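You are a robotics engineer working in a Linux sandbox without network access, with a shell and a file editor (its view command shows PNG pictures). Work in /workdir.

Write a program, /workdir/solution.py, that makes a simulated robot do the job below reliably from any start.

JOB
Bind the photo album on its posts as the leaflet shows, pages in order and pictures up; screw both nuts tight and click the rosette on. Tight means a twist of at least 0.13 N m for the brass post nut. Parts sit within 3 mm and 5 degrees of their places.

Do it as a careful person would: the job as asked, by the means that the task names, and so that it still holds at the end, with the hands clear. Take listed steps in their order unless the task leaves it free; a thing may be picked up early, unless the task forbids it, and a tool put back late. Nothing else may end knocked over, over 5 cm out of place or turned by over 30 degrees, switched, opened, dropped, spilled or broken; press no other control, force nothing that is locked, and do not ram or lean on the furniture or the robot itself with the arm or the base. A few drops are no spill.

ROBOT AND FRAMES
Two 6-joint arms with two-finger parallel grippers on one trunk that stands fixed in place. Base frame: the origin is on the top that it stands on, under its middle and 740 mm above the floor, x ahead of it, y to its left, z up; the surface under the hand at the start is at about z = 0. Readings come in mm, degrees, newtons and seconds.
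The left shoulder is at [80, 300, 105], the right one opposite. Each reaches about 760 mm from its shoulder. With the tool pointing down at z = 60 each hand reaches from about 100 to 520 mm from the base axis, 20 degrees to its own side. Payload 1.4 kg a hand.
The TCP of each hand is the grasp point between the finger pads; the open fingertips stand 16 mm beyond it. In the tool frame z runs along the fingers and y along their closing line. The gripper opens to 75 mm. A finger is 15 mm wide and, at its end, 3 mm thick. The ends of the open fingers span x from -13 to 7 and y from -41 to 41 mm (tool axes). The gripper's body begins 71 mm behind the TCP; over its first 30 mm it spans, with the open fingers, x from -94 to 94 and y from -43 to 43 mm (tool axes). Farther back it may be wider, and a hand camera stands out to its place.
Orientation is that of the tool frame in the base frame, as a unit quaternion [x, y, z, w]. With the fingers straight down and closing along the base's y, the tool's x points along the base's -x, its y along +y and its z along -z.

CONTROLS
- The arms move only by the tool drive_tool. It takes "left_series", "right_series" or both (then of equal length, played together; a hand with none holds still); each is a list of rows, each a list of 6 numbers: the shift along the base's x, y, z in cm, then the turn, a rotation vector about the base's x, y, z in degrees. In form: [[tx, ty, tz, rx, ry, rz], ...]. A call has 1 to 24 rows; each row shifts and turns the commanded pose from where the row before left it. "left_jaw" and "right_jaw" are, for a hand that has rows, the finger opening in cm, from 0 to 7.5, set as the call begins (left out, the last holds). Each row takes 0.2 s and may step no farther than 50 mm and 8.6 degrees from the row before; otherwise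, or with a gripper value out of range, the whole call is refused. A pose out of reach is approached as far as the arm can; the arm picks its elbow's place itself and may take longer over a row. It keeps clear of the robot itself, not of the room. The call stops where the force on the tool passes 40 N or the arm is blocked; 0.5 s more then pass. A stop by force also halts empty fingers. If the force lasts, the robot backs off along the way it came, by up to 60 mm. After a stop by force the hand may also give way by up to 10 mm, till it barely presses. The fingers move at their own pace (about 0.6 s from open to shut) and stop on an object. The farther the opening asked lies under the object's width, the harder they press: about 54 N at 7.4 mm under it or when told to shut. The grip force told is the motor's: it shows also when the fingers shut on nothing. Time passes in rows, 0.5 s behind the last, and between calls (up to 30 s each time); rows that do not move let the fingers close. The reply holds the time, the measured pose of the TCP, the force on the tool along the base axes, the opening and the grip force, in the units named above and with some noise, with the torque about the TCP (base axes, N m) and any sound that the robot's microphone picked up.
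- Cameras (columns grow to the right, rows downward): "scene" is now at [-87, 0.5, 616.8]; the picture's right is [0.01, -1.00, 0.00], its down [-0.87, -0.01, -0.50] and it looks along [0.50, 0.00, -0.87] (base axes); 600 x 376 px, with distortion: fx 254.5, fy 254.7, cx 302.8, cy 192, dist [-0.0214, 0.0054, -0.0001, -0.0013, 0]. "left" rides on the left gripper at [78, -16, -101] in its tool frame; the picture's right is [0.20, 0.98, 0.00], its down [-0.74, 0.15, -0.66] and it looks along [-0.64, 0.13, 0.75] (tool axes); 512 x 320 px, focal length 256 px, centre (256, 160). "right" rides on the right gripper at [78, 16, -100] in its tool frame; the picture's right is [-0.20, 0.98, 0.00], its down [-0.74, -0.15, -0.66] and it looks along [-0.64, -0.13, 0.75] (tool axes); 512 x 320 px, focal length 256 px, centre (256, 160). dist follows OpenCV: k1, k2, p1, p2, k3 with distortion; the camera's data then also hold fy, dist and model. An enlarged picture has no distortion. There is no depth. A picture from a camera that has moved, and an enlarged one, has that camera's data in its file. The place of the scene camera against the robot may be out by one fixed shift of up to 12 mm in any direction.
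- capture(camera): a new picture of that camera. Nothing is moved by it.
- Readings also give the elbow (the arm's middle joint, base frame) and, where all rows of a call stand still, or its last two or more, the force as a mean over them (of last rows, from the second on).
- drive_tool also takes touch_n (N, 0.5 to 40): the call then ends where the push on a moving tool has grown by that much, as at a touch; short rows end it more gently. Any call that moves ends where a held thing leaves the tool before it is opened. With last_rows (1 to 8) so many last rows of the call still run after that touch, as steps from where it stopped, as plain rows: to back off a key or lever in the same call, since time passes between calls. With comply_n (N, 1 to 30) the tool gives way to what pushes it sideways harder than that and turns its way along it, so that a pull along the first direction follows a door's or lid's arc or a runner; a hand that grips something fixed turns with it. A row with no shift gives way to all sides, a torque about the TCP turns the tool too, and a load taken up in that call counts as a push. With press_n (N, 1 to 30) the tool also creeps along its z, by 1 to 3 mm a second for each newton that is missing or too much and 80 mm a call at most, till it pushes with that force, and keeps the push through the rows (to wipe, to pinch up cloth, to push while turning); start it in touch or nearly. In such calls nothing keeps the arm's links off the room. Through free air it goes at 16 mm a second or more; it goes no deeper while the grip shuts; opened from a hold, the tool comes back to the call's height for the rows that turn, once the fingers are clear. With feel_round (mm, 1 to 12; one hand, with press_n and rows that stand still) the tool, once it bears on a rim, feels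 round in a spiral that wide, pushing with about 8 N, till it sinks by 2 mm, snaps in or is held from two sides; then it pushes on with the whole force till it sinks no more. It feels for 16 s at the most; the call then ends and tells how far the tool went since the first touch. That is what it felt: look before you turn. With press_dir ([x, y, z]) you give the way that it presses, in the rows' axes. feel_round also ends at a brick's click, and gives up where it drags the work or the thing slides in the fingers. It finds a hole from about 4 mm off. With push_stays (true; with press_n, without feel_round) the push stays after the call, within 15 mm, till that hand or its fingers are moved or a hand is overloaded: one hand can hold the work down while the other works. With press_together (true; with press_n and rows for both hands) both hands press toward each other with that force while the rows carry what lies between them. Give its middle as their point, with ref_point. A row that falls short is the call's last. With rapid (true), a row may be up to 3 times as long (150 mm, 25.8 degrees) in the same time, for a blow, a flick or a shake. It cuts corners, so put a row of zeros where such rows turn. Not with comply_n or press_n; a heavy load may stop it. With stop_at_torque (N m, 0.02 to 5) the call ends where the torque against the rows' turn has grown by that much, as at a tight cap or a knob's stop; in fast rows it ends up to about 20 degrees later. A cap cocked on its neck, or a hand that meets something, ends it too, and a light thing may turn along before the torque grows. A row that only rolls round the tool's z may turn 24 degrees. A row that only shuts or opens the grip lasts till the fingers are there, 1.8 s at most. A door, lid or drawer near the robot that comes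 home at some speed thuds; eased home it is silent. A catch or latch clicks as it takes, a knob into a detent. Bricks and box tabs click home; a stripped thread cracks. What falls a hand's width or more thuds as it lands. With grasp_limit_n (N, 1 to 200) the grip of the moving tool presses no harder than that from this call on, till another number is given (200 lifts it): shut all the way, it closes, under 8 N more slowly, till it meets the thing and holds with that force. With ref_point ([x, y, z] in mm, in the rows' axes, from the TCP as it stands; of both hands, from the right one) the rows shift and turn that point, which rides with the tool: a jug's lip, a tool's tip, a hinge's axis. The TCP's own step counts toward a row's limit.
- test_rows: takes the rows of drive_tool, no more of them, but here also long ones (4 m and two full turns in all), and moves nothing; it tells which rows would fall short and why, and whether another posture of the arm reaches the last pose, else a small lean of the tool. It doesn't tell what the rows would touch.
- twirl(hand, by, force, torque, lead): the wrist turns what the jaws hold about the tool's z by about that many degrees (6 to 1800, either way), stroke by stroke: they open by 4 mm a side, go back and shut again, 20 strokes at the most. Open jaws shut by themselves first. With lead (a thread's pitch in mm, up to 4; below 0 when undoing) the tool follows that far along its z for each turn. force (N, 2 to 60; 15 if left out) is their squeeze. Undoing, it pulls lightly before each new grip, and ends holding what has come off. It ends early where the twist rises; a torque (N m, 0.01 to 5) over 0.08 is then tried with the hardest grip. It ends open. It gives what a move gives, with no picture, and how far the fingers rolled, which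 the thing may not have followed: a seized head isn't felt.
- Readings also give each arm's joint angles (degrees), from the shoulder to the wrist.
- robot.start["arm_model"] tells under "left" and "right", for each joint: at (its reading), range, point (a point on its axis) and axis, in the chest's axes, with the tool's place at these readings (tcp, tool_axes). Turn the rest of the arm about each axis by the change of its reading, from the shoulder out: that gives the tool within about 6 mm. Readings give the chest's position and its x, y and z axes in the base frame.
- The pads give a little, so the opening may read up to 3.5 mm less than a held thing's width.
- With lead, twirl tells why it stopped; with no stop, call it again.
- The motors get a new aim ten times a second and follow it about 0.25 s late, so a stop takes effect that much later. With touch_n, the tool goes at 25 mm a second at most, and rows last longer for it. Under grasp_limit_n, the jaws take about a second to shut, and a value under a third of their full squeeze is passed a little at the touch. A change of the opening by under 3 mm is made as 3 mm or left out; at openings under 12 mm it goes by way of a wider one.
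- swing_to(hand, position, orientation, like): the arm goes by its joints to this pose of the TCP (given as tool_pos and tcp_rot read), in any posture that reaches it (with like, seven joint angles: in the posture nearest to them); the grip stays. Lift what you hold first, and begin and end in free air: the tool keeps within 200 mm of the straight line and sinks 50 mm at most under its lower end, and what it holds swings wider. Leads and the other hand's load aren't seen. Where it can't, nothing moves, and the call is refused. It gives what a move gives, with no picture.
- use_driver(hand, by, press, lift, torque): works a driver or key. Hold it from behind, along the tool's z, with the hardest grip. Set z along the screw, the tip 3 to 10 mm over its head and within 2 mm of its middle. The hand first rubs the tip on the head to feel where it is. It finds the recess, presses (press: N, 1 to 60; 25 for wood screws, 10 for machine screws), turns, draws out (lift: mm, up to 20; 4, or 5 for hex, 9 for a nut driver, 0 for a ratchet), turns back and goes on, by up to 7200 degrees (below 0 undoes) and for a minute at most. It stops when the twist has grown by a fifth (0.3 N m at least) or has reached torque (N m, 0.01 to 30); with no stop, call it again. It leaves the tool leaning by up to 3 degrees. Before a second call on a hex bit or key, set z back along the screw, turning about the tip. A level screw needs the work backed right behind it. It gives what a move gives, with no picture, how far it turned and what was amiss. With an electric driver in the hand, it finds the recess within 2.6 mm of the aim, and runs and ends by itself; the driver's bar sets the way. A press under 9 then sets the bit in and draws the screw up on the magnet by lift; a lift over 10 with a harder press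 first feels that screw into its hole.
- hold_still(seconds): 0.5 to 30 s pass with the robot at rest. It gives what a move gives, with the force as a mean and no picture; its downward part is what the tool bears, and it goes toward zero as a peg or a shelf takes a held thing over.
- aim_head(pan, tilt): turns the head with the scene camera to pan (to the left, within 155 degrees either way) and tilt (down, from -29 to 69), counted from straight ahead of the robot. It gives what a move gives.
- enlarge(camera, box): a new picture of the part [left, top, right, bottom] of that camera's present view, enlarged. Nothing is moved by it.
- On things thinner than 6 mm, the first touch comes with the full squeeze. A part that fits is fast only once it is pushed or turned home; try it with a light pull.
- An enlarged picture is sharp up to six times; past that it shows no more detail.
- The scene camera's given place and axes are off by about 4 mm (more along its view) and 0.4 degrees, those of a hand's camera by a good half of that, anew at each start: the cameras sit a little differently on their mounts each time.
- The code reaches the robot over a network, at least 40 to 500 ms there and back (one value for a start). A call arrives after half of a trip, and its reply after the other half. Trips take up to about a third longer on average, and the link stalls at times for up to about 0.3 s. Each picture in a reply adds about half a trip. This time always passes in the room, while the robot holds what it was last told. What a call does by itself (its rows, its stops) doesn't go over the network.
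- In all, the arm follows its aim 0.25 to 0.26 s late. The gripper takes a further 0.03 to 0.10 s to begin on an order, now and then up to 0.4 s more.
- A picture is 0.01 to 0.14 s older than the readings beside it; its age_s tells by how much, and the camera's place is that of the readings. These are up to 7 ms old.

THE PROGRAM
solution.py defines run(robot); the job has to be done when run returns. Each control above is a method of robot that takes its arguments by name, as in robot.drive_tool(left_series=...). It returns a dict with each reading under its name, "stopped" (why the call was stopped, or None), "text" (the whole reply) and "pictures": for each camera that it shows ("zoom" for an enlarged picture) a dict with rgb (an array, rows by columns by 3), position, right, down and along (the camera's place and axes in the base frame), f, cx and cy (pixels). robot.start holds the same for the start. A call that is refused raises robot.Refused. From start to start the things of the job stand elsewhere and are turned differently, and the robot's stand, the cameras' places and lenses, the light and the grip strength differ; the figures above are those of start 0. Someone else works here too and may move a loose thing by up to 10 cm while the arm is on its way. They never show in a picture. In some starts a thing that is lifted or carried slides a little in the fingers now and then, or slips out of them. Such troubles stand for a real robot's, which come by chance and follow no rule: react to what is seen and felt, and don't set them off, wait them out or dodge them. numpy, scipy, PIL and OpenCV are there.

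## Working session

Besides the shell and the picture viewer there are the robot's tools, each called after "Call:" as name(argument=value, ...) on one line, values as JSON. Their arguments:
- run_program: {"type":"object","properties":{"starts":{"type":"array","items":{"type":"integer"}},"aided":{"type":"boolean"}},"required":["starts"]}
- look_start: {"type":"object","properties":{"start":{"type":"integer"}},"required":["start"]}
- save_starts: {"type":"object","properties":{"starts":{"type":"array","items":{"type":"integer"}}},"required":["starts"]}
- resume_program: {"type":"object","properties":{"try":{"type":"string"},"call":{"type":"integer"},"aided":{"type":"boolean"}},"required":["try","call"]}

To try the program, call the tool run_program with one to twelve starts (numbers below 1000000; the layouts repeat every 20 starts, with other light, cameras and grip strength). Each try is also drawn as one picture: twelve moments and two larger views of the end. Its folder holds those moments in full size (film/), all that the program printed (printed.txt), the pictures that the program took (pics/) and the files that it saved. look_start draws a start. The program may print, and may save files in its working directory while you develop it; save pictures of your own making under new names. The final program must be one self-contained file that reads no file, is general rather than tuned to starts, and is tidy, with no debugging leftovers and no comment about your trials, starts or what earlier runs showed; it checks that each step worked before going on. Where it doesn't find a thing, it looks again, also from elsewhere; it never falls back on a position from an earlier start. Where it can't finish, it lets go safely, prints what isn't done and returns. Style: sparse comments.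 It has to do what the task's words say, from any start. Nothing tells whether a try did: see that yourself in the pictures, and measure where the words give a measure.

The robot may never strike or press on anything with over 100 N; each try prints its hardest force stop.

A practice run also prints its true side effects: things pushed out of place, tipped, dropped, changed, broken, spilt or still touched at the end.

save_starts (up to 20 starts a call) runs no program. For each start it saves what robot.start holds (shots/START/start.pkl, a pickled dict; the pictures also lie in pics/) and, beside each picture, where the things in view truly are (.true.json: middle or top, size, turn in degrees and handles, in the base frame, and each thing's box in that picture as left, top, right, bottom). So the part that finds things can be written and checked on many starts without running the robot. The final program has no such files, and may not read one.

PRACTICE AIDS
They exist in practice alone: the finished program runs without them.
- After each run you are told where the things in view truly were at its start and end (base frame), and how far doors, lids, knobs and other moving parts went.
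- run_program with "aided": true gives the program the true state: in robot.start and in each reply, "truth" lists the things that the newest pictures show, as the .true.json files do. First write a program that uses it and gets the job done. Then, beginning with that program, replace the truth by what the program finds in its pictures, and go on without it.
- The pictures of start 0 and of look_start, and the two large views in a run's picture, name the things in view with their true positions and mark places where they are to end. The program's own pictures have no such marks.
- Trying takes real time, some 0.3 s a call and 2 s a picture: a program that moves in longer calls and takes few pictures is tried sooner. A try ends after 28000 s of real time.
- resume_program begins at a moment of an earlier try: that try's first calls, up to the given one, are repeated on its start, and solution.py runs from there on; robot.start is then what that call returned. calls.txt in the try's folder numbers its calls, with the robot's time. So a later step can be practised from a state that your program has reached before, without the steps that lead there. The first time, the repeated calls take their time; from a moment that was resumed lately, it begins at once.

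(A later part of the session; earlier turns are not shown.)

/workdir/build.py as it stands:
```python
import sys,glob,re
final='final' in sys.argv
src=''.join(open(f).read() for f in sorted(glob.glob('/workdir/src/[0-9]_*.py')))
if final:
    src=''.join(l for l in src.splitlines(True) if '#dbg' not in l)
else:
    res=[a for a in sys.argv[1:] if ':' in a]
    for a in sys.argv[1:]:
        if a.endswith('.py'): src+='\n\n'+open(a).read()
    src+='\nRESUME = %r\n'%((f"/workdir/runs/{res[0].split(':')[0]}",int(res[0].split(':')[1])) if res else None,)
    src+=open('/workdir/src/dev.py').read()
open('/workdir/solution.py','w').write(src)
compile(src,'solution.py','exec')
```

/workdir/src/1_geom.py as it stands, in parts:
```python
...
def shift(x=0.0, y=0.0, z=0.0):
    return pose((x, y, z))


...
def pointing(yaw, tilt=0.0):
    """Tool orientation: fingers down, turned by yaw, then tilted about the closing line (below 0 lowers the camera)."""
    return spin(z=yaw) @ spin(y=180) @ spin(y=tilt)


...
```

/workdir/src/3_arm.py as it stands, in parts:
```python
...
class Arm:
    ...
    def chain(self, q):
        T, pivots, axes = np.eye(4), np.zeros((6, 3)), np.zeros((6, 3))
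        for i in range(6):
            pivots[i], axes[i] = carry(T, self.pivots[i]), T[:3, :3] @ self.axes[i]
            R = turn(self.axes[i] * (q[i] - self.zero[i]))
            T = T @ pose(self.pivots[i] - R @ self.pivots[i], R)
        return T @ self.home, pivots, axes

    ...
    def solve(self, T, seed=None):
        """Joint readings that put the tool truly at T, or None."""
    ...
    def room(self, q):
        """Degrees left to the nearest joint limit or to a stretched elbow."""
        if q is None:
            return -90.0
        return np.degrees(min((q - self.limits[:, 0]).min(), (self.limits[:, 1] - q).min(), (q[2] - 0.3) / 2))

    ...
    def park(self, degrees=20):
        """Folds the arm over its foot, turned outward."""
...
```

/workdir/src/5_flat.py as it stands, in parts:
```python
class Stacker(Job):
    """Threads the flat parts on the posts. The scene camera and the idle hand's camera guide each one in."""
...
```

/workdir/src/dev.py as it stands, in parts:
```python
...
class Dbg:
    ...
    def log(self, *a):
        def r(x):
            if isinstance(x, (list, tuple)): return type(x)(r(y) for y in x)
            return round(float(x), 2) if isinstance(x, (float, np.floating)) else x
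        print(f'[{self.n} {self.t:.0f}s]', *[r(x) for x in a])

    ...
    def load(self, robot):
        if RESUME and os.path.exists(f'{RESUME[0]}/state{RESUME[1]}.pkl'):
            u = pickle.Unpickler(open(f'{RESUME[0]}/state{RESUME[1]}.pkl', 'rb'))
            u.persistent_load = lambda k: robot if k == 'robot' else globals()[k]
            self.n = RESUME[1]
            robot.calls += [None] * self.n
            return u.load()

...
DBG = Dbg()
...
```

Call:
run_program(starts=[0,4,11,14,18,13], aided=true)

```text
start 0: the program ran to its end; ended at 93 s after 66 calls; force stops 0; side effects: none; picture: runs/017_start0/film.png
truly, at the start (base frame, mm): blue album page middle [341.0, 282.0, 23.0], turned -90.0 degrees; brown spacer strip middle [255.0, -108.0, 21.0], turned -90.0 degrees; yellow album page middle [515.0, -108.0, 23.0], turned -90.0 degrees; brown spacer strip middle [305.0, -108.0, 21.0], turned -90.0 degrees; pink album page middle [515.0, 282.0, 23.0], turned -90.0 degrees; brown spacer strip middle [355.0, -108.0, 21.0], turned -90.0 degrees; green album page middle [254.0, 282.0, 23.0], turned -90.0 degrees; brown spacer strip middle [455.0, 87.0, 21.0], turned -90.0 degrees; orange album page middle [428.0, -108.0, 23.0], turned -90.0 degrees; brown spacer strip middle [505.0, 87.0, 21.0], turned -90.0 degrees; teal front cover middle [428.0, 282.0, 24.0], turned -90.0 degrees; brass post nut middle [187.0, 244.0, 10.0], turned -90.0 degrees; brass post nut middle [143.0, 143.0, 7.0], turned 139.0 degrees; red rosette stud middle [239.0, 66.0, 15.0], turned -153.0 degrees; letter e block middle [418.0, -282.0, 21.0], turned -93.0 degrees; heart block middle [344.0, -282.0, 21.0], turned -89.0 degrees
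truly, at the end (base frame, mm): blue album page middle [341.0, 282.0, 23.0], turned -90.0 degrees; brown spacer strip middle [255.0, -108.0, 21.0], turned -90.0 degrees; yellow album page middle [515.0, -108.0, 23.0], turned -90.0 degrees; brown spacer strip middle [305.0, -108.0, 21.0], turned -90.0 degrees; pink album page middle [515.0, 282.0, 23.0], turned -90.0 degrees; brown spacer strip middle [355.0, -108.0, 21.0], turned -90.0 degrees; green album page middle [254.0, 282.0, 23.0], turned -90.0 degrees; brown spacer strip middle [455.0, 87.0, 21.0], turned -90.0 degrees; orange album page middle [428.0, -108.0, 23.0], turned -90.0 degrees; brown spacer strip middle [505.0, 87.0, 21.0], turned -90.0 degrees; teal front cover middle [428.0, 282.0, 24.0], turned -90.0 degrees; brass post nut middle [166.0, 314.0, 11.0], turned -93.0 degrees; brass post nut middle [143.0, 143.0, 7.0], turned 139.0 degrees; red rosette stud middle [239.0, 66.0, 15.0], turned -153.0 degrees; letter o block middle [270.0, -357.0, 21.0], turned -96.0 degrees; letter t block middle [344.0, -357.0, 21.0], turned -87.0 degrees
32.0]}, {'name': 'letter t block', 'centre': [344.0, -357.0, 21.0], 'size': [29.0, 34.0, 23.0], 'yaw': -87.0, 'tilt': 0, 'foot_top_z': [9.0, 32.0]}]}
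 real 57s

start 4: the program ran to its end; ended at 95 s after 67 calls; force stops 0; side effects: none; picture: runs/017_start4/film.png
truly, at the start (base frame, mm): blue album page middle [341.0, 282.0, 23.0], turned -90.0 degrees; brown spacer strip middle [255.0, -108.0, 21.0], turned -90.0 degrees; yellow album page middle [515.0, -108.0, 23.0], turned -90.0 degrees; brown spacer strip middle [305.0, -108.0, 21.0], turned -90.0 degrees; pink album page middle [515.0, 282.0, 23.0], turned -90.0 degrees; brown spacer strip middle [355.0, -108.0, 21.0], turned -90.0 degrees; green album page middle [254.0, 282.0, 23.0], turned -90.0 degrees; brown spacer strip middle [455.0, 87.0, 21.0], turned -90.0 degrees; orange album page middle [428.0, -108.0, 23.0], turned -90.0 degrees; brown spacer strip middle [505.0, 87.0, 21.0], turned -90.0 degrees; teal front cover middle [428.0, 282.0, 24.0], turned -90.0 degrees; brass post nut middle [139.0, -68.0, 7.0], turned -41.0 degrees; brass post nut middle [202.0, -13.0, 16.0], turned 118.0 degrees; red rosette stud middle [195.0, 83.0, 13.0], turned 104.0 degrees; letter e block middle [418.0, -282.0, 21.0], turned -93.0 degrees; heart block middle [344.0, -282.0, 21.0], turned -89.0 degrees
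truly, at the end (base frame, mm): blue album page middle [341.0, 282.0, 23.0], turned -90.0 degrees; brown spacer strip middle [255.0, -108.0, 21.0], turned -90.0 degrees; yellow album page middle [515.0, -108.0, 23.0], turned -90.0 degrees; brown spacer strip middle [305.0, -108.0, 21.0], turned -90.0 degrees; pink album page middle [515.0, 282.0, 23.0], turned -90.0 degrees; brown spacer strip middle [355.0, -108.0, 21.0], turned -90.0 degrees; green album page middle [254.0, 282.0, 23.0], turned -90.0 degrees; brown spacer strip middle [455.0, 87.0, 21.0], turned -90.0 degrees; orange album page middle [428.0, -108.0, 23.0], turned -90.0 degrees; brown spacer strip middle [505.0, 87.0, 21.0], turned -90.0 degrees; teal front cover middle [428.0, 282.0, 24.0], turned -90.0 degrees; brass post nut middle [139.0, -68.0, 7.0], turned -41.0 degrees; brass post nut middle [202.0, -13.0, 16.0], turned 118.0 degrees; red rosette stud middle [195.0, 83.0, 13.0], turned 104.0 degrees; letter o block middle [270.0, -357.0, 21.0], turned -96.0 degrees; letter t block middle [344.0, -357.0, 21.0], turned -87.0 degrees
32.0]}, {'name': 'letter t block', 'centre': [344.0, -357.0, 21.0], 'size': [29.0, 34.0, 23.0], 'yaw': -87.0, 'tilt': 0, 'foot_top_z': [9.0, 32.0]}]}
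 real 58s

start 11: the program ran to its end; ended at 76 s after 67 calls; force stops 0; side effects: none; picture: runs/017_start11/film.png
truly, at the start (base frame, mm): blue album page middle [341.0, 282.0, 23.0], turned -90.0 degrees; brown spacer strip middle [255.0, -108.0, 21.0], turned -90.0 degrees; yellow album page middle [515.0, -108.0, 23.0], turned -90.0 degrees; brown spacer strip middle [305.0, -108.0, 21.0], turned -90.0 degrees; pink album page middle [515.0, 282.0, 23.0], turned -90.0 degrees; brown spacer strip middle [355.0, -108.0, 21.0], turned -90.0 degrees; green album page middle [254.0, 282.0, 23.0], turned -90.0 degrees; brown spacer strip middle [455.0, 87.0, 21.0], turned -90.0 degrees; orange album page middle [428.0, -108.0, 23.0], turned -90.0 degrees; brown spacer strip middle [505.0, 87.0, 21.0], turned -90.0 degrees; teal front cover middle [428.0, 282.0, 24.0], turned -90.0 degrees; brass post nut middle [187.0, -126.0, 10.0], turned 91.0 degrees; brass post nut middle [277.0, 97.0, 16.0], turned -40.0 degrees; red rosette stud middle [410.0, 146.0, 15.0], turned -8.0 degrees; letter e block middle [418.0, -282.0, 21.0], turned -93.0 degrees; heart block middle [344.0, -282.0, 21.0], turned -89.0 degrees
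truly, at the end (base frame, mm): blue album page middle [341.0, 282.0, 23.0], turned -90.0 degrees; brown spacer strip middle [255.0, -108.0, 21.0], turned -90.0 degrees; yellow album page middle [515.0, -108.0, 23.0], turned -90.0 degrees; brown spacer strip middle [305.0, -108.0, 21.0], turned -90.0 degrees; pink album page middle [515.0, 282.0, 23.0], turned -90.0 degrees; brown spacer strip middle [355.0, -108.0, 21.0], turned -90.0 degrees; green album page middle [254.0, 282.0, 23.0], turned -90.0 degrees; brown spacer strip middle [455.0, 87.0, 21.0], turned -90.0 degrees; orange album page middle [428.0, -108.0, 23.0], turned -90.0 degrees; brown spacer strip middle [505.0, 87.0, 21.0], turned -90.0 degrees; teal front cover middle [428.0, 282.0, 24.0], turned -90.0 degrees; brass post nut middle [187.0, -126.0, 10.0], turned 91.0 degrees; brass post nut middle [277.0, 97.0, 16.0], turned -40.0 degrees; red rosette stud middle [410.0, 146.0, 15.0], turned -8.0 degrees; letter o block middle [270.0, -357.0, 21.0], turned -96.0 degrees; letter t block middle [344.0, -357.0, 21.0], turned -87.0 degrees
32.0]}, {'name': 'letter t block', 'centre': [344.0, -357.0, 21.0], 'size': [29.0, 34.0, 23.0], 'yaw': -87.0, 'tilt': 0, 'foot_top_z': [9.0, 32.0]}]}
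 real 56s

start 14: the program ran to its end; ended at 76 s after 64 calls; force stops 0; side effects: none; picture: runs/017_start14/film.png
truly, at the start (base frame, mm): blue album page middle [341.0, 332.0, 23.0], turned -90.0 degrees; brown spacer strip middle [255.0, -58.0, 21.0], turned -90.0 degrees; yellow album page middle [515.0, -58.0, 23.0], turned -90.0 degrees; brown spacer strip middle [305.0, -58.0, 21.0], turned -90.0 degrees; pink album page middle [515.0, 332.0, 23.0], turned -90.0 degrees; brown spacer strip middle [355.0, -58.0, 21.0], turned -90.0 degrees; green album page middle [254.0, 332.0, 23.0], turned -90.0 degrees; brown spacer strip middle [455.0, 137.0, 21.0], turned -90.0 degrees; orange album page middle [428.0, -58.0, 23.0], turned -90.0 degrees; brown spacer strip middle [505.0, 137.0, 21.0], turned -90.0 degrees; teal front cover middle [428.0, 332.0, 24.0], turned -90.0 degrees; brass post nut middle [168.0, 292.0, 7.0], turned 41.0 degrees; brass post nut middle [250.0, 234.0, 16.0], turned -1.0 degrees; red rosette stud middle [115.0, 108.0, 6.0], turned 70.0 degrees; letter w block middle [418.0, -307.0, 21.0], turned -91.0 degrees; letter t block middle [344.0, -307.0, 21.0], turned -87.0 degrees
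truly, at the end (base frame, mm): blue album page middle [341.0, 332.0, 23.0], turned -90.0 degrees; brown spacer strip middle [255.0, -58.0, 21.0], turned -90.0 degrees; yellow album page middle [515.0, -58.0, 23.0], turned -90.0 degrees; brown spacer strip middle [305.0, -58.0, 21.0], turned -90.0 degrees; pink album page middle [515.0, 332.0, 23.0], turned -90.0 degrees; brown spacer strip middle [355.0, -58.0, 21.0], turned -90.0 degrees; green album page middle [254.0, 332.0, 23.0], turned -90.0 degrees; brown spacer strip middle [455.0, 137.0, 21.0], turned -90.0 degrees; orange album page middle [428.0, -58.0, 23.0], turned -90.0 degrees; brown spacer strip middle [505.0, 137.0, 21.0], turned -90.0 degrees; teal front cover middle [428.0, 332.0, 24.0], turned -90.0 degrees; brass post nut middle [226.0, 184.0, 16.0], turned -2.0 degrees; red rosette stud middle [115.0, 108.0, 6.0], turned 70.0 degrees; letter o block middle [270.0, -307.0, 21.0], turned -96.0 degrees; letter t block middle [344.0, -307.0, 21.0], turned -87.0 degrees; iron chase middle [350.0, -467.0, 17.0], turned -90.0 degrees
32.0]}, {'name': 'letter t block', 'centre': [344.0, -307.0, 21.0], 'size': [29.0, 34.0, 23.0], 'yaw': -87.0, 'tilt': 0, 'foot_top_z': [9.0, 32.0]}]}
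 real 50s

start 18: the program ran to its end; ended at 104 s after 67 calls; force stops 0; side effects: none; picture: runs/017_start18/film.png
truly, at the start (base frame, mm): blue album page middle [341.0, 382.0, 23.0], turned -90.0 degrees; brown spacer strip middle [255.0, -8.0, 21.0], turned -90.0 degrees; yellow album page middle [515.0, -8.0, 23.0], turned -90.0 degrees; brown spacer strip middle [305.0, -8.0, 21.0], turned -90.0 degrees; pink album page middle [515.0, 382.0, 23.0], turned -90.0 degrees; brown spacer strip middle [355.0, -8.0, 21.0], turned -90.0 degrees; green album page middle [254.0, 382.0, 23.0], turned -90.0 degrees; brown spacer strip middle [455.0, 187.0, 21.0], turned -90.0 degrees; orange album page middle [428.0, -8.0, 23.0], turned -90.0 degrees; brown spacer strip middle [505.0, 187.0, 21.0], turned -90.0 degrees; teal front cover middle [428.0, 382.0, 24.0], turned -90.0 degrees; brass post nut middle [150.0, 266.0, 7.0], turned -58.0 degrees; brass post nut middle [156.0, -12.0, 7.0], turned 51.0 degrees; letter w block middle [418.0, -257.0, 21.0], turned -91.0 degrees; letter t block middle [344.0, -257.0, 21.0], turned -87.0 degrees; letter n block middle [492.0, -257.0, 21.0], turned -95.0 degrees
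truly, at the end (base frame, mm): blue album page middle [341.0, 382.0, 23.0], turned -90.0 degrees; brown spacer strip middle [255.0, -8.0, 21.0], turned -90.0 degrees; yellow album page middle [515.0, -8.0, 23.0], turned -90.0 degrees; brown spacer strip middle [305.0, -8.0, 21.0], turned -90.0 degrees; pink album page middle [515.0, 382.0, 23.0], turned -90.0 degrees; brown spacer strip middle [355.0, -8.0, 21.0], turned -90.0 degrees; green album page middle [254.0, 382.0, 23.0], turned -90.0 degrees; brown spacer strip middle [455.0, 187.0, 21.0], turned -90.0 degrees; orange album page middle [428.0, -8.0, 23.0], turned -90.0 degrees; brown spacer strip middle [505.0, 187.0, 21.0], turned -90.0 degrees; teal front cover middle [428.0, 382.0, 24.0], turned -90.0 degrees; brass post nut middle [150.0, 266.0, 7.0], turned -58.0 degrees; brass post nut middle [156.0, -12.0, 7.0], turned 51.0 degrees; iron chase middle [350.0, -417.0, 17.0], turned -90.0 degrees; teal ribbon spool middle [88.0, 595.0, 32.0], turned 0.0 degrees; letter o block middle [270.0, -257.0, 21.0], turned -96.0 degrees
25.0]}, {'name': 'teal ribbon spool', 'centre': [88.0, 595.0, 32.0], 'size': [48.0, 48.0, 20.0], 'yaw': 0.0, 'tilt': 90, 'foot_top_z': [3.0, 62.0]}]}
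 real 63s

start 13: the program ran to its end; ended at 91 s after 67 calls; force stops 0; side effects: none; picture: runs/017_start13/film.png
truly, at the start (base frame, mm): blue album page middle [341.0, 282.0, 23.0], turned -90.0 degrees; brown spacer strip middle [255.0, -108.0, 21.0], turned -90.0 degrees; yellow album page middle [515.0, -108.0, 23.0], turned -90.0 degrees; brown spacer strip middle [305.0, -108.0, 21.0], turned -90.0 degrees; pink album page middle [515.0, 282.0, 23.0], turned -90.0 degrees; brown spacer strip middle [355.0, -108.0, 21.0], turned -90.0 degrees; green album page middle [254.0, 282.0, 23.0], turned -90.0 degrees; brown spacer strip middle [455.0, 87.0, 21.0], turned -90.0 degrees; orange album page middle [428.0, -108.0, 23.0], turned -90.0 degrees; brown spacer strip middle [505.0, 87.0, 21.0], turned -90.0 degrees; teal front cover middle [428.0, 282.0, 24.0], turned -90.0 degrees; brass post nut middle [272.0, 76.0, 16.0], turned 33.0 degrees; brass post nut middle [177.0, 243.0, 7.0], turned -30.0 degrees; red rosette stud middle [75.0, -105.0, 6.0], turned 173.0 degrees; letter e block middle [418.0, -282.0, 21.0], turned -93.0 degrees; heart block middle [344.0, -282.0, 21.0], turned -89.0 degrees
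truly, at the end (base frame, mm): blue album page middle [341.0, 282.0, 23.0], turned -90.0 degrees; brown spacer strip middle [255.0, -108.0, 21.0], turned -90.0 degrees; yellow album page middle [515.0, -108.0, 23.0], turned -90.0 degrees; brown spacer strip middle [305.0, -108.0, 21.0], turned -90.0 degrees; pink album page middle [515.0, 282.0, 23.0], turned -90.0 degrees; brown spacer strip middle [355.0, -108.0, 21.0], turned -90.0 degrees; green album page middle [254.0, 282.0, 23.0], turned -90.0 degrees; brown spacer strip middle [455.0, 87.0, 21.0], turned -90.0 degrees; orange album page middle [428.0, -108.0, 23.0], turned -90.0 degrees; brown spacer strip middle [505.0, 87.0, 21.0], turned -90.0 degrees; teal front cover middle [428.0, 282.0, 24.0], turned -90.0 degrees; brass post nut middle [272.0, 76.0, 16.0], turned 33.0 degrees; brass post nut middle [177.0, 243.0, 7.0], turned -30.0 degrees; red rosette stud middle [75.0, -105.0, 6.0], turned 173.0 degrees; letter o block middle [270.0, -357.0, 21.0], turned -96.0 degrees; letter t block middle [344.0, -357.0, 21.0], turned -87.0 degrees
32.0]}, {'name': 'letter t block', 'centre': [344.0, -357.0, 21.0], 'size': [29.0, 34.0, 23.0], 'yaw': -87.0, 'tilt': 0, 'foot_top_z': [9.0, 32.0]}]}
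 real 57s
```

```bash
cd /workdir; python3 - <<'E'
import pickle,cv2,numpy as np
rows=[]
for s in (0,4,11,14,18,13):
    d=pickle.load(open(f'runs/017_start{s}/data.pkl','rb'))
    ims=[]
    for k,t,rgb,f,c,T,cast in d:
        if k=='tile':continue
        p=np.array(t['centre'],float);q=(p-T[:3,3])@T[:3,:3];uv=q[:2]/q[2]*f+c;r=int(26*f/q[2])
        im=cv2.getRectSubPix(rgb,(2*r,2*r),tuple(uv.astype(float)))
        ims.append(cv2.resize(im,(210,210),interpolation=cv2.INTER_CUBIC if r<105 else cv2.INTER_AREA))
    while len(ims)<9: ims.append(ims[0]*0)
    rows.append(np.hstack(ims))
cv2.imwrite('/tmp/m.png',np.vstack(rows)[...,::-1])
E
grep -hE "reply|out of reach|does not" runs/017_*/log.txt | cut -c1-200 | grep -v truth | head
```

```text
[47 62s] the left arm does not get where it should
[57 74s] the left arm does not get where it should
[45 49s] the left arm does not get where it should
[48 69s] the left arm does not get where it should
[63 98s] the left arm does not get where it should
[66 102s] the left arm does not get where it should
```

View /tmp/m.png

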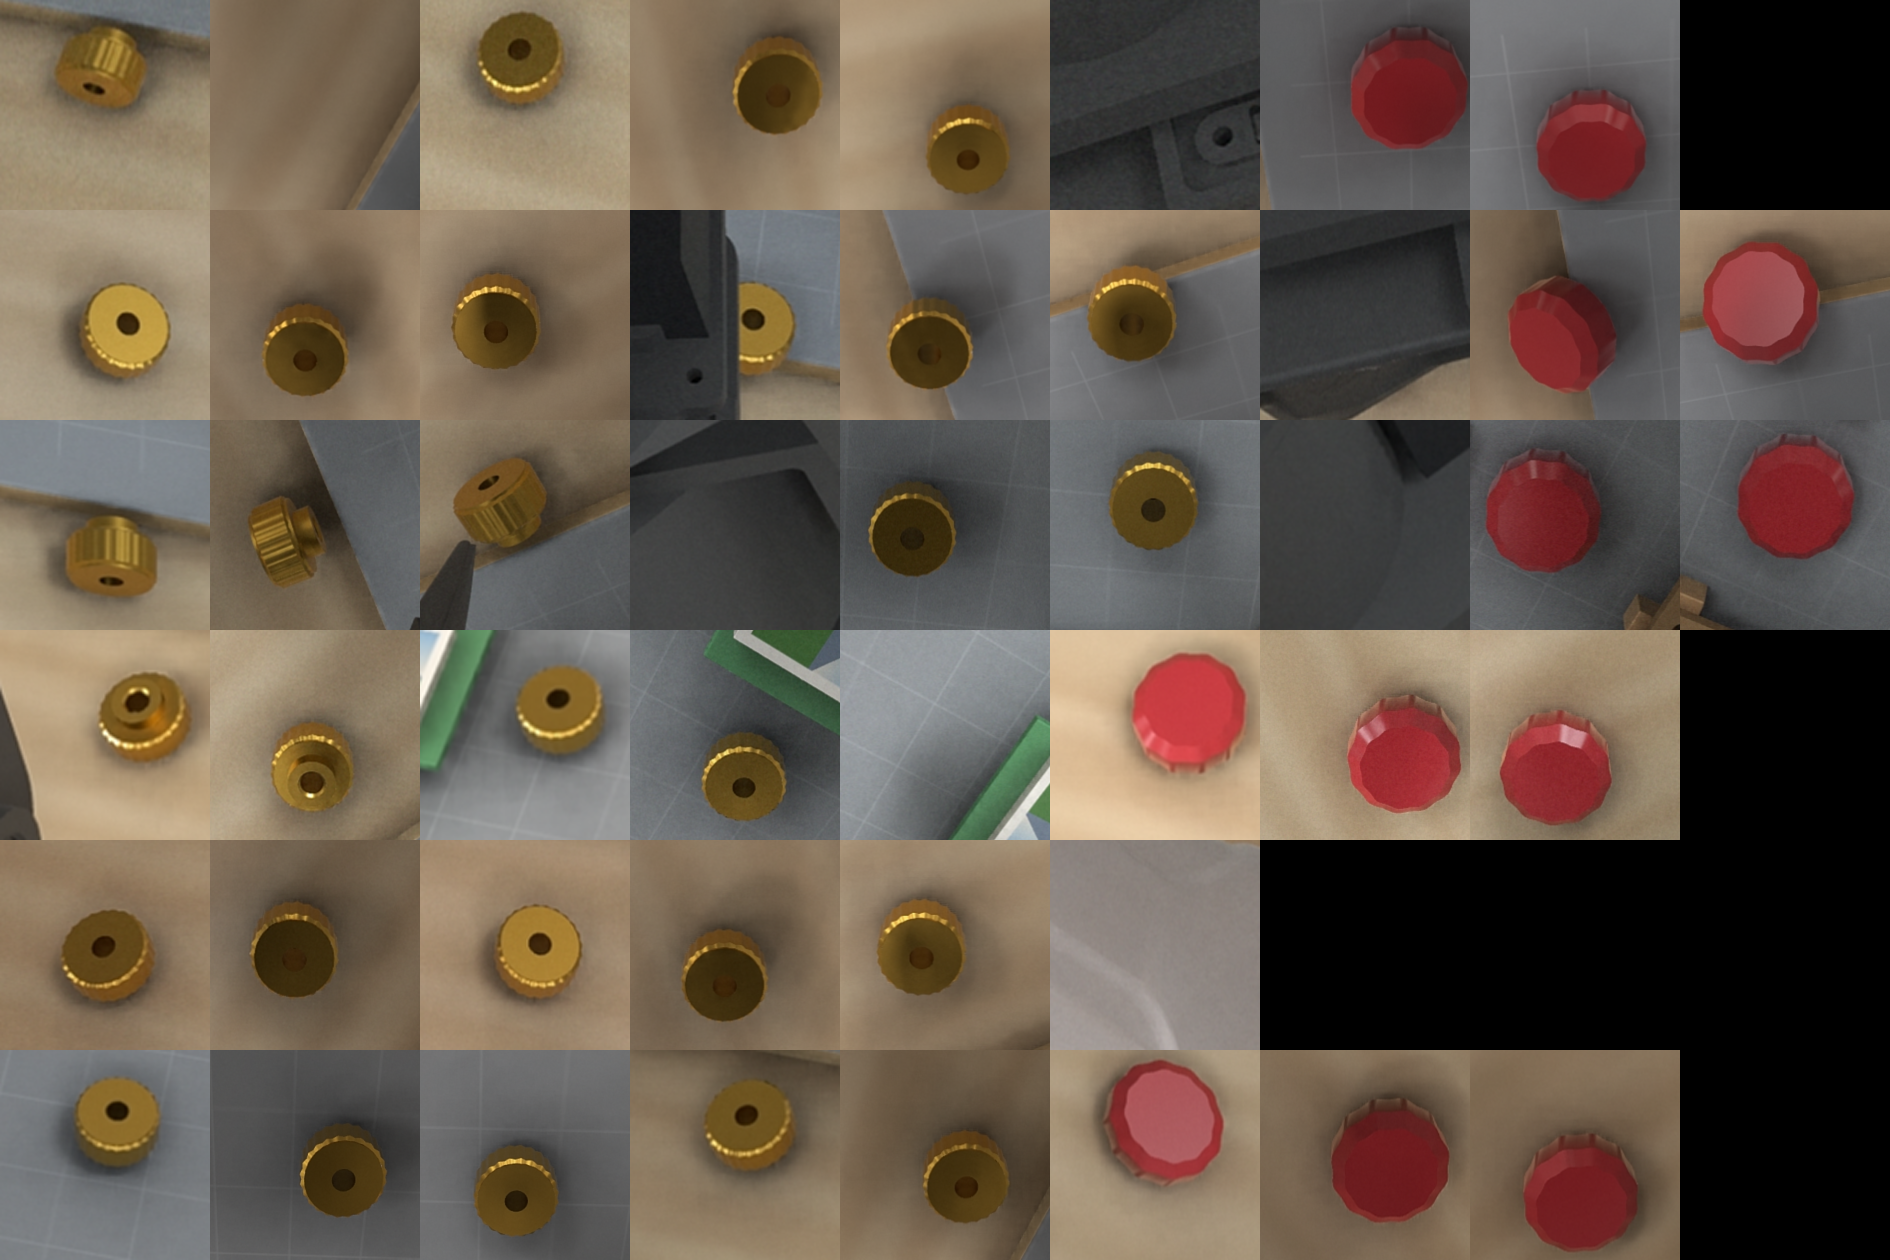

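```bash
cd /workdir && python3 - <<'E'
import pickle
for s in (0,14,18):
    r=pickle.load(open(f'runs/017_start{s}/rec.pkl','rb'))
    print(s,{v[:150] for c in r[1:] for k,v in c[2].items() if 'out of' in k})
E
cat > /tmp/e5.py <<'E'
def run(robot):
    job = Stacker(robot)
    L, R = job.arms
    R.park(); L.park(20)
    out = []
    for p in ((123, 377), (150, 266), (187, 244)):
        az = np.degrees(np.arctan2(p[1] - 300, p[0] - 80))
        for tilt in (-30, 0, 15, 30, 40):
            line = ''
            for dy in (-150, -120, -90, -60, -30, 0, 30, 60, 90, 120, 150):
                Ts = [shift(p[0], p[1], z) @ pointing(az + dy, tilt) @ shift(2, 0, -12) for z in (50, 9)]
                qs = [L.solve(T) for T in Ts]
                if min(L.room(q) for q in qs) < 1:
                    line += '   . '; continue
                way = [L.chain(L.q + (qs[0] - L.q) * t)[0] for t in np.linspace(0, 1, 7)[1:]] + [Ts[1]]
                r = robot.test_rows(left_series=L.rows(way))
                msg = [v for k, v in r.items() if 'short' in k]
                out.append((p, tilt, dy, r['text']))
                line += '  OK ' if not msg else ' x%-3s' % ''.join(__import__('re').findall(r'row (\d)', str(msg)))[-1:]
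            DBG.log(p, '%3d' % tilt, line)
    pickle.dump(out, open('data.pkl', 'wb'))
E
python3 build.py /tmp/e5.py
```

```text
0 {"row 1 (row 1: the arm would meet the robot's body; short by 1.0 mm and 3.0 degrees)", "row 1 (row 1: the arm would meet the robot's body; short by 0.0 mm and 3.0 degrees)", "row 6 (row 6: the arm would meet the robot's body; short by 1.0 mm and 6.0 degrees)"}
14 {"row 2 (row 2: the arm would meet the robot's body; short by 3.0 mm and 7.0 degrees)", "row 9 (row 9: the arm would meet the robot's body; short by 7.0 mm and 2.0 degrees)", "row 1 (row 1: the arm would meet the robot's body; short by 1.0 mm and 3.0 degrees)"}
18 {"row 8 (row 8: the arm would meet the robot's body; short by 8.0 mm and 3.0 degrees)", "row 1 (row 1: the arm would meet the robot's body; short by 2.0 mm and 3.0 degrees)", "row 1 (row 1: the arm would meet the robot's body; short by 1.0 mm and 3.0 degrees)", "row 9 (row 9: the arm would meet the robot's body; short by 10.0 mm and 3.0 degrees)", "row 1 (row 1: the arm would meet the robot's body; short by 3.0 mm and 3.0 degrees)", "row 1 (row 1: the arm would meet the robot's body; short by 9.0 mm and 3.0 degrees)", "row 3 (row 3: the arm would meet the robot's body; short by 2.0 mm and 7.0 degrees)", "row 1 (row 1: the arm would meet the robot's body; short by 8.0 mm and 3.0 degrees)"}
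```

Call:
run_program(starts=[18], aided=true)

```text
start 18: the program ran to its end; ended at 60 s after 141 calls; force stops 0; side effects: none; picture: runs/018_start18/film.png
truly, at the start (base frame, mm): blue album page middle [341.0, 382.0, 23.0], turned -90.0 degrees; brown spacer strip middle [255.0, -8.0, 21.0], turned -90.0 degrees; yellow album page middle [515.0, -8.0, 23.0], turned -90.0 degrees; brown spacer strip middle [305.0, -8.0, 21.0], turned -90.0 degrees; pink album page middle [515.0, 382.0, 23.0], turned -90.0 degrees; brown spacer strip middle [355.0, -8.0, 21.0], turned -90.0 degrees; green album page middle [254.0, 382.0, 23.0], turned -90.0 degrees; brown spacer strip middle [455.0, 187.0, 21.0], turned -90.0 degrees; orange album page middle [428.0, -8.0, 23.0], turned -90.0 degrees; brown spacer strip middle [505.0, 187.0, 21.0], turned -90.0 degrees; teal front cover middle [428.0, 382.0, 24.0], turned -90.0 degrees; brass post nut middle [150.0, 266.0, 7.0], turned -58.0 degrees; brass post nut middle [156.0, -12.0, 7.0], turned 51.0 degrees; letter w block middle [418.0, -257.0, 21.0], turned -91.0 degrees; letter t block middle [344.0, -257.0, 21.0], turned -87.0 degrees; letter n block middle [492.0, -257.0, 21.0], turned -95.0 degrees
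truly, at the end (base frame, mm): blue album page middle [341.0, 382.0, 23.0], turned -90.0 degrees; brown spacer strip middle [255.0, -8.0, 21.0], turned -90.0 degrees; yellow album page middle [515.0, -8.0, 23.0], turned -90.0 degrees; brown spacer strip middle [305.0, -8.0, 21.0], turned -90.0 degrees; pink album page middle [515.0, 382.0, 23.0], turned -90.0 degrees; brown spacer strip middle [355.0, -8.0, 21.0], turned -90.0 degrees; green album page middle [254.0, 382.0, 23.0], turned -90.0 degrees; brown spacer strip middle [455.0, 187.0, 21.0], turned -90.0 degrees; orange album page middle [428.0, -8.0, 23.0], turned -90.0 degrees; brown spacer strip middle [505.0, 187.0, 21.0], turned -90.0 degrees; teal front cover middle [428.0, 382.0, 24.0], turned -90.0 degrees; brass post nut middle [150.0, 266.0, 7.0], turned -58.0 degrees; brass post nut middle [156.0, -12.0, 7.0], turned 51.0 degrees; iron chase middle [350.0, -417.0, 17.0], turned -90.0 degrees; letter o block middle [270.0, -257.0, 21.0], turned -96.0 degrees; green project board middle [380.0, -417.0, 9.0], turned -90.0 degrees
187, 244)  30  x5   x6   x7    OK   OK   OK   OK   OK   OK  x6   x5  
[141 4s] (187, 244)  40  x4   x5   x7    OK   OK   OK   OK   OK   OK  x6   x4  
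 real 37s
```

```bash
cd /workdir && grep -v reply runs/018_start18/log.txt; python3 - <<'E'
import pickle
d=pickle.load(open('runs/018_start18/data.pkl','rb'))
for x in d[0:40:7]: print(x[:3],x[3][:420].replace('\n',' | '))
E
```

```text
[8 4s] (123, 377) -30    .    .  x5   x5   x4   x4   x6   x5     .    .    . 
[17 4s] (123, 377)   0    .  x5   x5   x6   x5   x5   x6   x6   x5   x5     . 
[28 4s] (123, 377)  15  x4   x5   x6   x7   x6   x6   x6   x5   x5   x5   x4  
[38 4s] (123, 377)  30  x4   x5   x6   x7   x7   x6   x6   x5   x5   x4     . 
[48 4s] (123, 377)  40  x4   x5   x6    OK   OK  x6   x6   x5   x4   x4     . 
[53 4s] (150, 266) -30    .    .    .  x5   x5   x4   x6   x5     .    .    . 
[62 4s] (150, 266)   0    .  x5   x5   x6   x5   x5   x7   x6   x5   x5     . 
[73 4s] (150, 266)  15  x4   x4   x5   x6   x6   x6    OK  x6   x5   x5   x4  
[83 4s] (150, 266)  30    .  x4   x5   x6   x7   x7    OK   OK  x6   x5   x4  
[94 4s] (150, 266)  40  x3   x4   x6   x7    OK   OK   OK   OK  x6   x5   x4  
[100 4s] (187, 244) -30    .    .    .  x6   x5   x4   x7   x6    OK    .    . 
[109 4s] (187, 244)   0    .  x6    OK   OK  x7   x6    OK   OK   OK  x6     . 
[119 4s] (187, 244)  15    .  x6   x7    OK   OK   OK   OK   OK   OK  x6   x5  
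[130 4s] (187, 244)  30  x5   x6   x7    OK   OK   OK   OK   OK   OK  x6   x5  
[141 4s] (187, 244)  40  x4   x5   x7    OK   OK   OK   OK   OK   OK  x6   x4  
((123, 377), -30, -90) left hand would fall short: row 5, 6, 7 (row 5: the arm would meet the robot's body; short by 13.0 mm and 5.0 degrees; no clear posture reaches the last pose from here)
((123, 377), 0, -90) left hand would fall short: row 5, 6, 7 (row 5: the arm would meet the robot's body; short by 5.0 mm and 1.0 degrees; no clear posture reaches the last pose from here)
((123, 377), 0, 120) left hand would fall short: row 5, 6, 7 (row 5: the arm would meet the robot's body; short by 13.0 mm and 14.0 degrees; no clear posture reaches the last pose from here)
((123, 377), 15, 30) left hand would fall short: row 6, 7 (row 6: the arm would meet the robot's body; short by 23.0 mm and 13.0 degrees; no clear posture reaches the last pose from here)
((123, 377), 30, -90) left hand would fall short: row 6, 7 (row 6: the arm would meet the robot's body; short by 14.0 mm and 6.0 degrees; no clear posture reaches the last pose from here; it does with the tool turned by [-11.0, 6.0, 7.0] degrees about the base axes)
((123, 377), 30, 120) left hand would fall short: row 4, 5, 6, 7 (row 4: the arm would meet the robot's body; short by 8.0 mm and 8.0 degrees; no clear posture reaches the last pose from here)
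```

```bash
cd /workdir; ls; wc -l src/*; cat build.py; cat lib.py
```

```text
an.py
build.py
exp_base.py
kin.py
lib.py
mont.py
pics
replay.py
runs
shape_fit.py
shots
solution.py
src
start0
vis0.py
   99 src/1_geom.py
  353 src/2_vision.py
  263 src/3_arm.py
  118 src/4_job.py
  218 src/5_flat.py
    6 src/9_run.py
  120 src/dev.py
 1177 total
import sys,glob,re
final='final' in sys.argv
src=''.join(open(f).read() for f in sorted(glob.glob('/workdir/src/[0-9]_*.py')))
if final:
    src=''.join(l for l in src.splitlines(True) if '#dbg' not in l)
else:
    res=[a for a in sys.argv[1:] if ':' in a]
    for a in sys.argv[1:]:
        if a.endswith('.py'): src+='\n\n'+open(a).read()
    src+='\nRESUME = %r\n'%((f"/workdir/runs/{res[0].split(':')[0]}",int(res[0].split(':')[1])) if res else None,)
    src+=open('/workdir/src/dev.py').read()
open('/workdir/solution.py','w').write(src)
compile(src,'solution.py','exec')
import pickle,numpy as np,cv2,sys
G={'__name__':'s'};exec(compile(open('/workdir/solution.py').read(),'solution.py','exec'),G)
globals().update({k:v for k,v in G.items() if not k.startswith('__')})
class R0:
    start=pickle.load(open('/workdir/shots/0/start.pkl','rb'))
    class Refused(Exception):pass
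def state(run,n):
    u=pickle.Unpickler(open(f'/workdir/runs/{run}/state{n}.pkl','rb'));u.persistent_load=lambda k:R0 if k=='robot' else G[k]
    return u.load()
```

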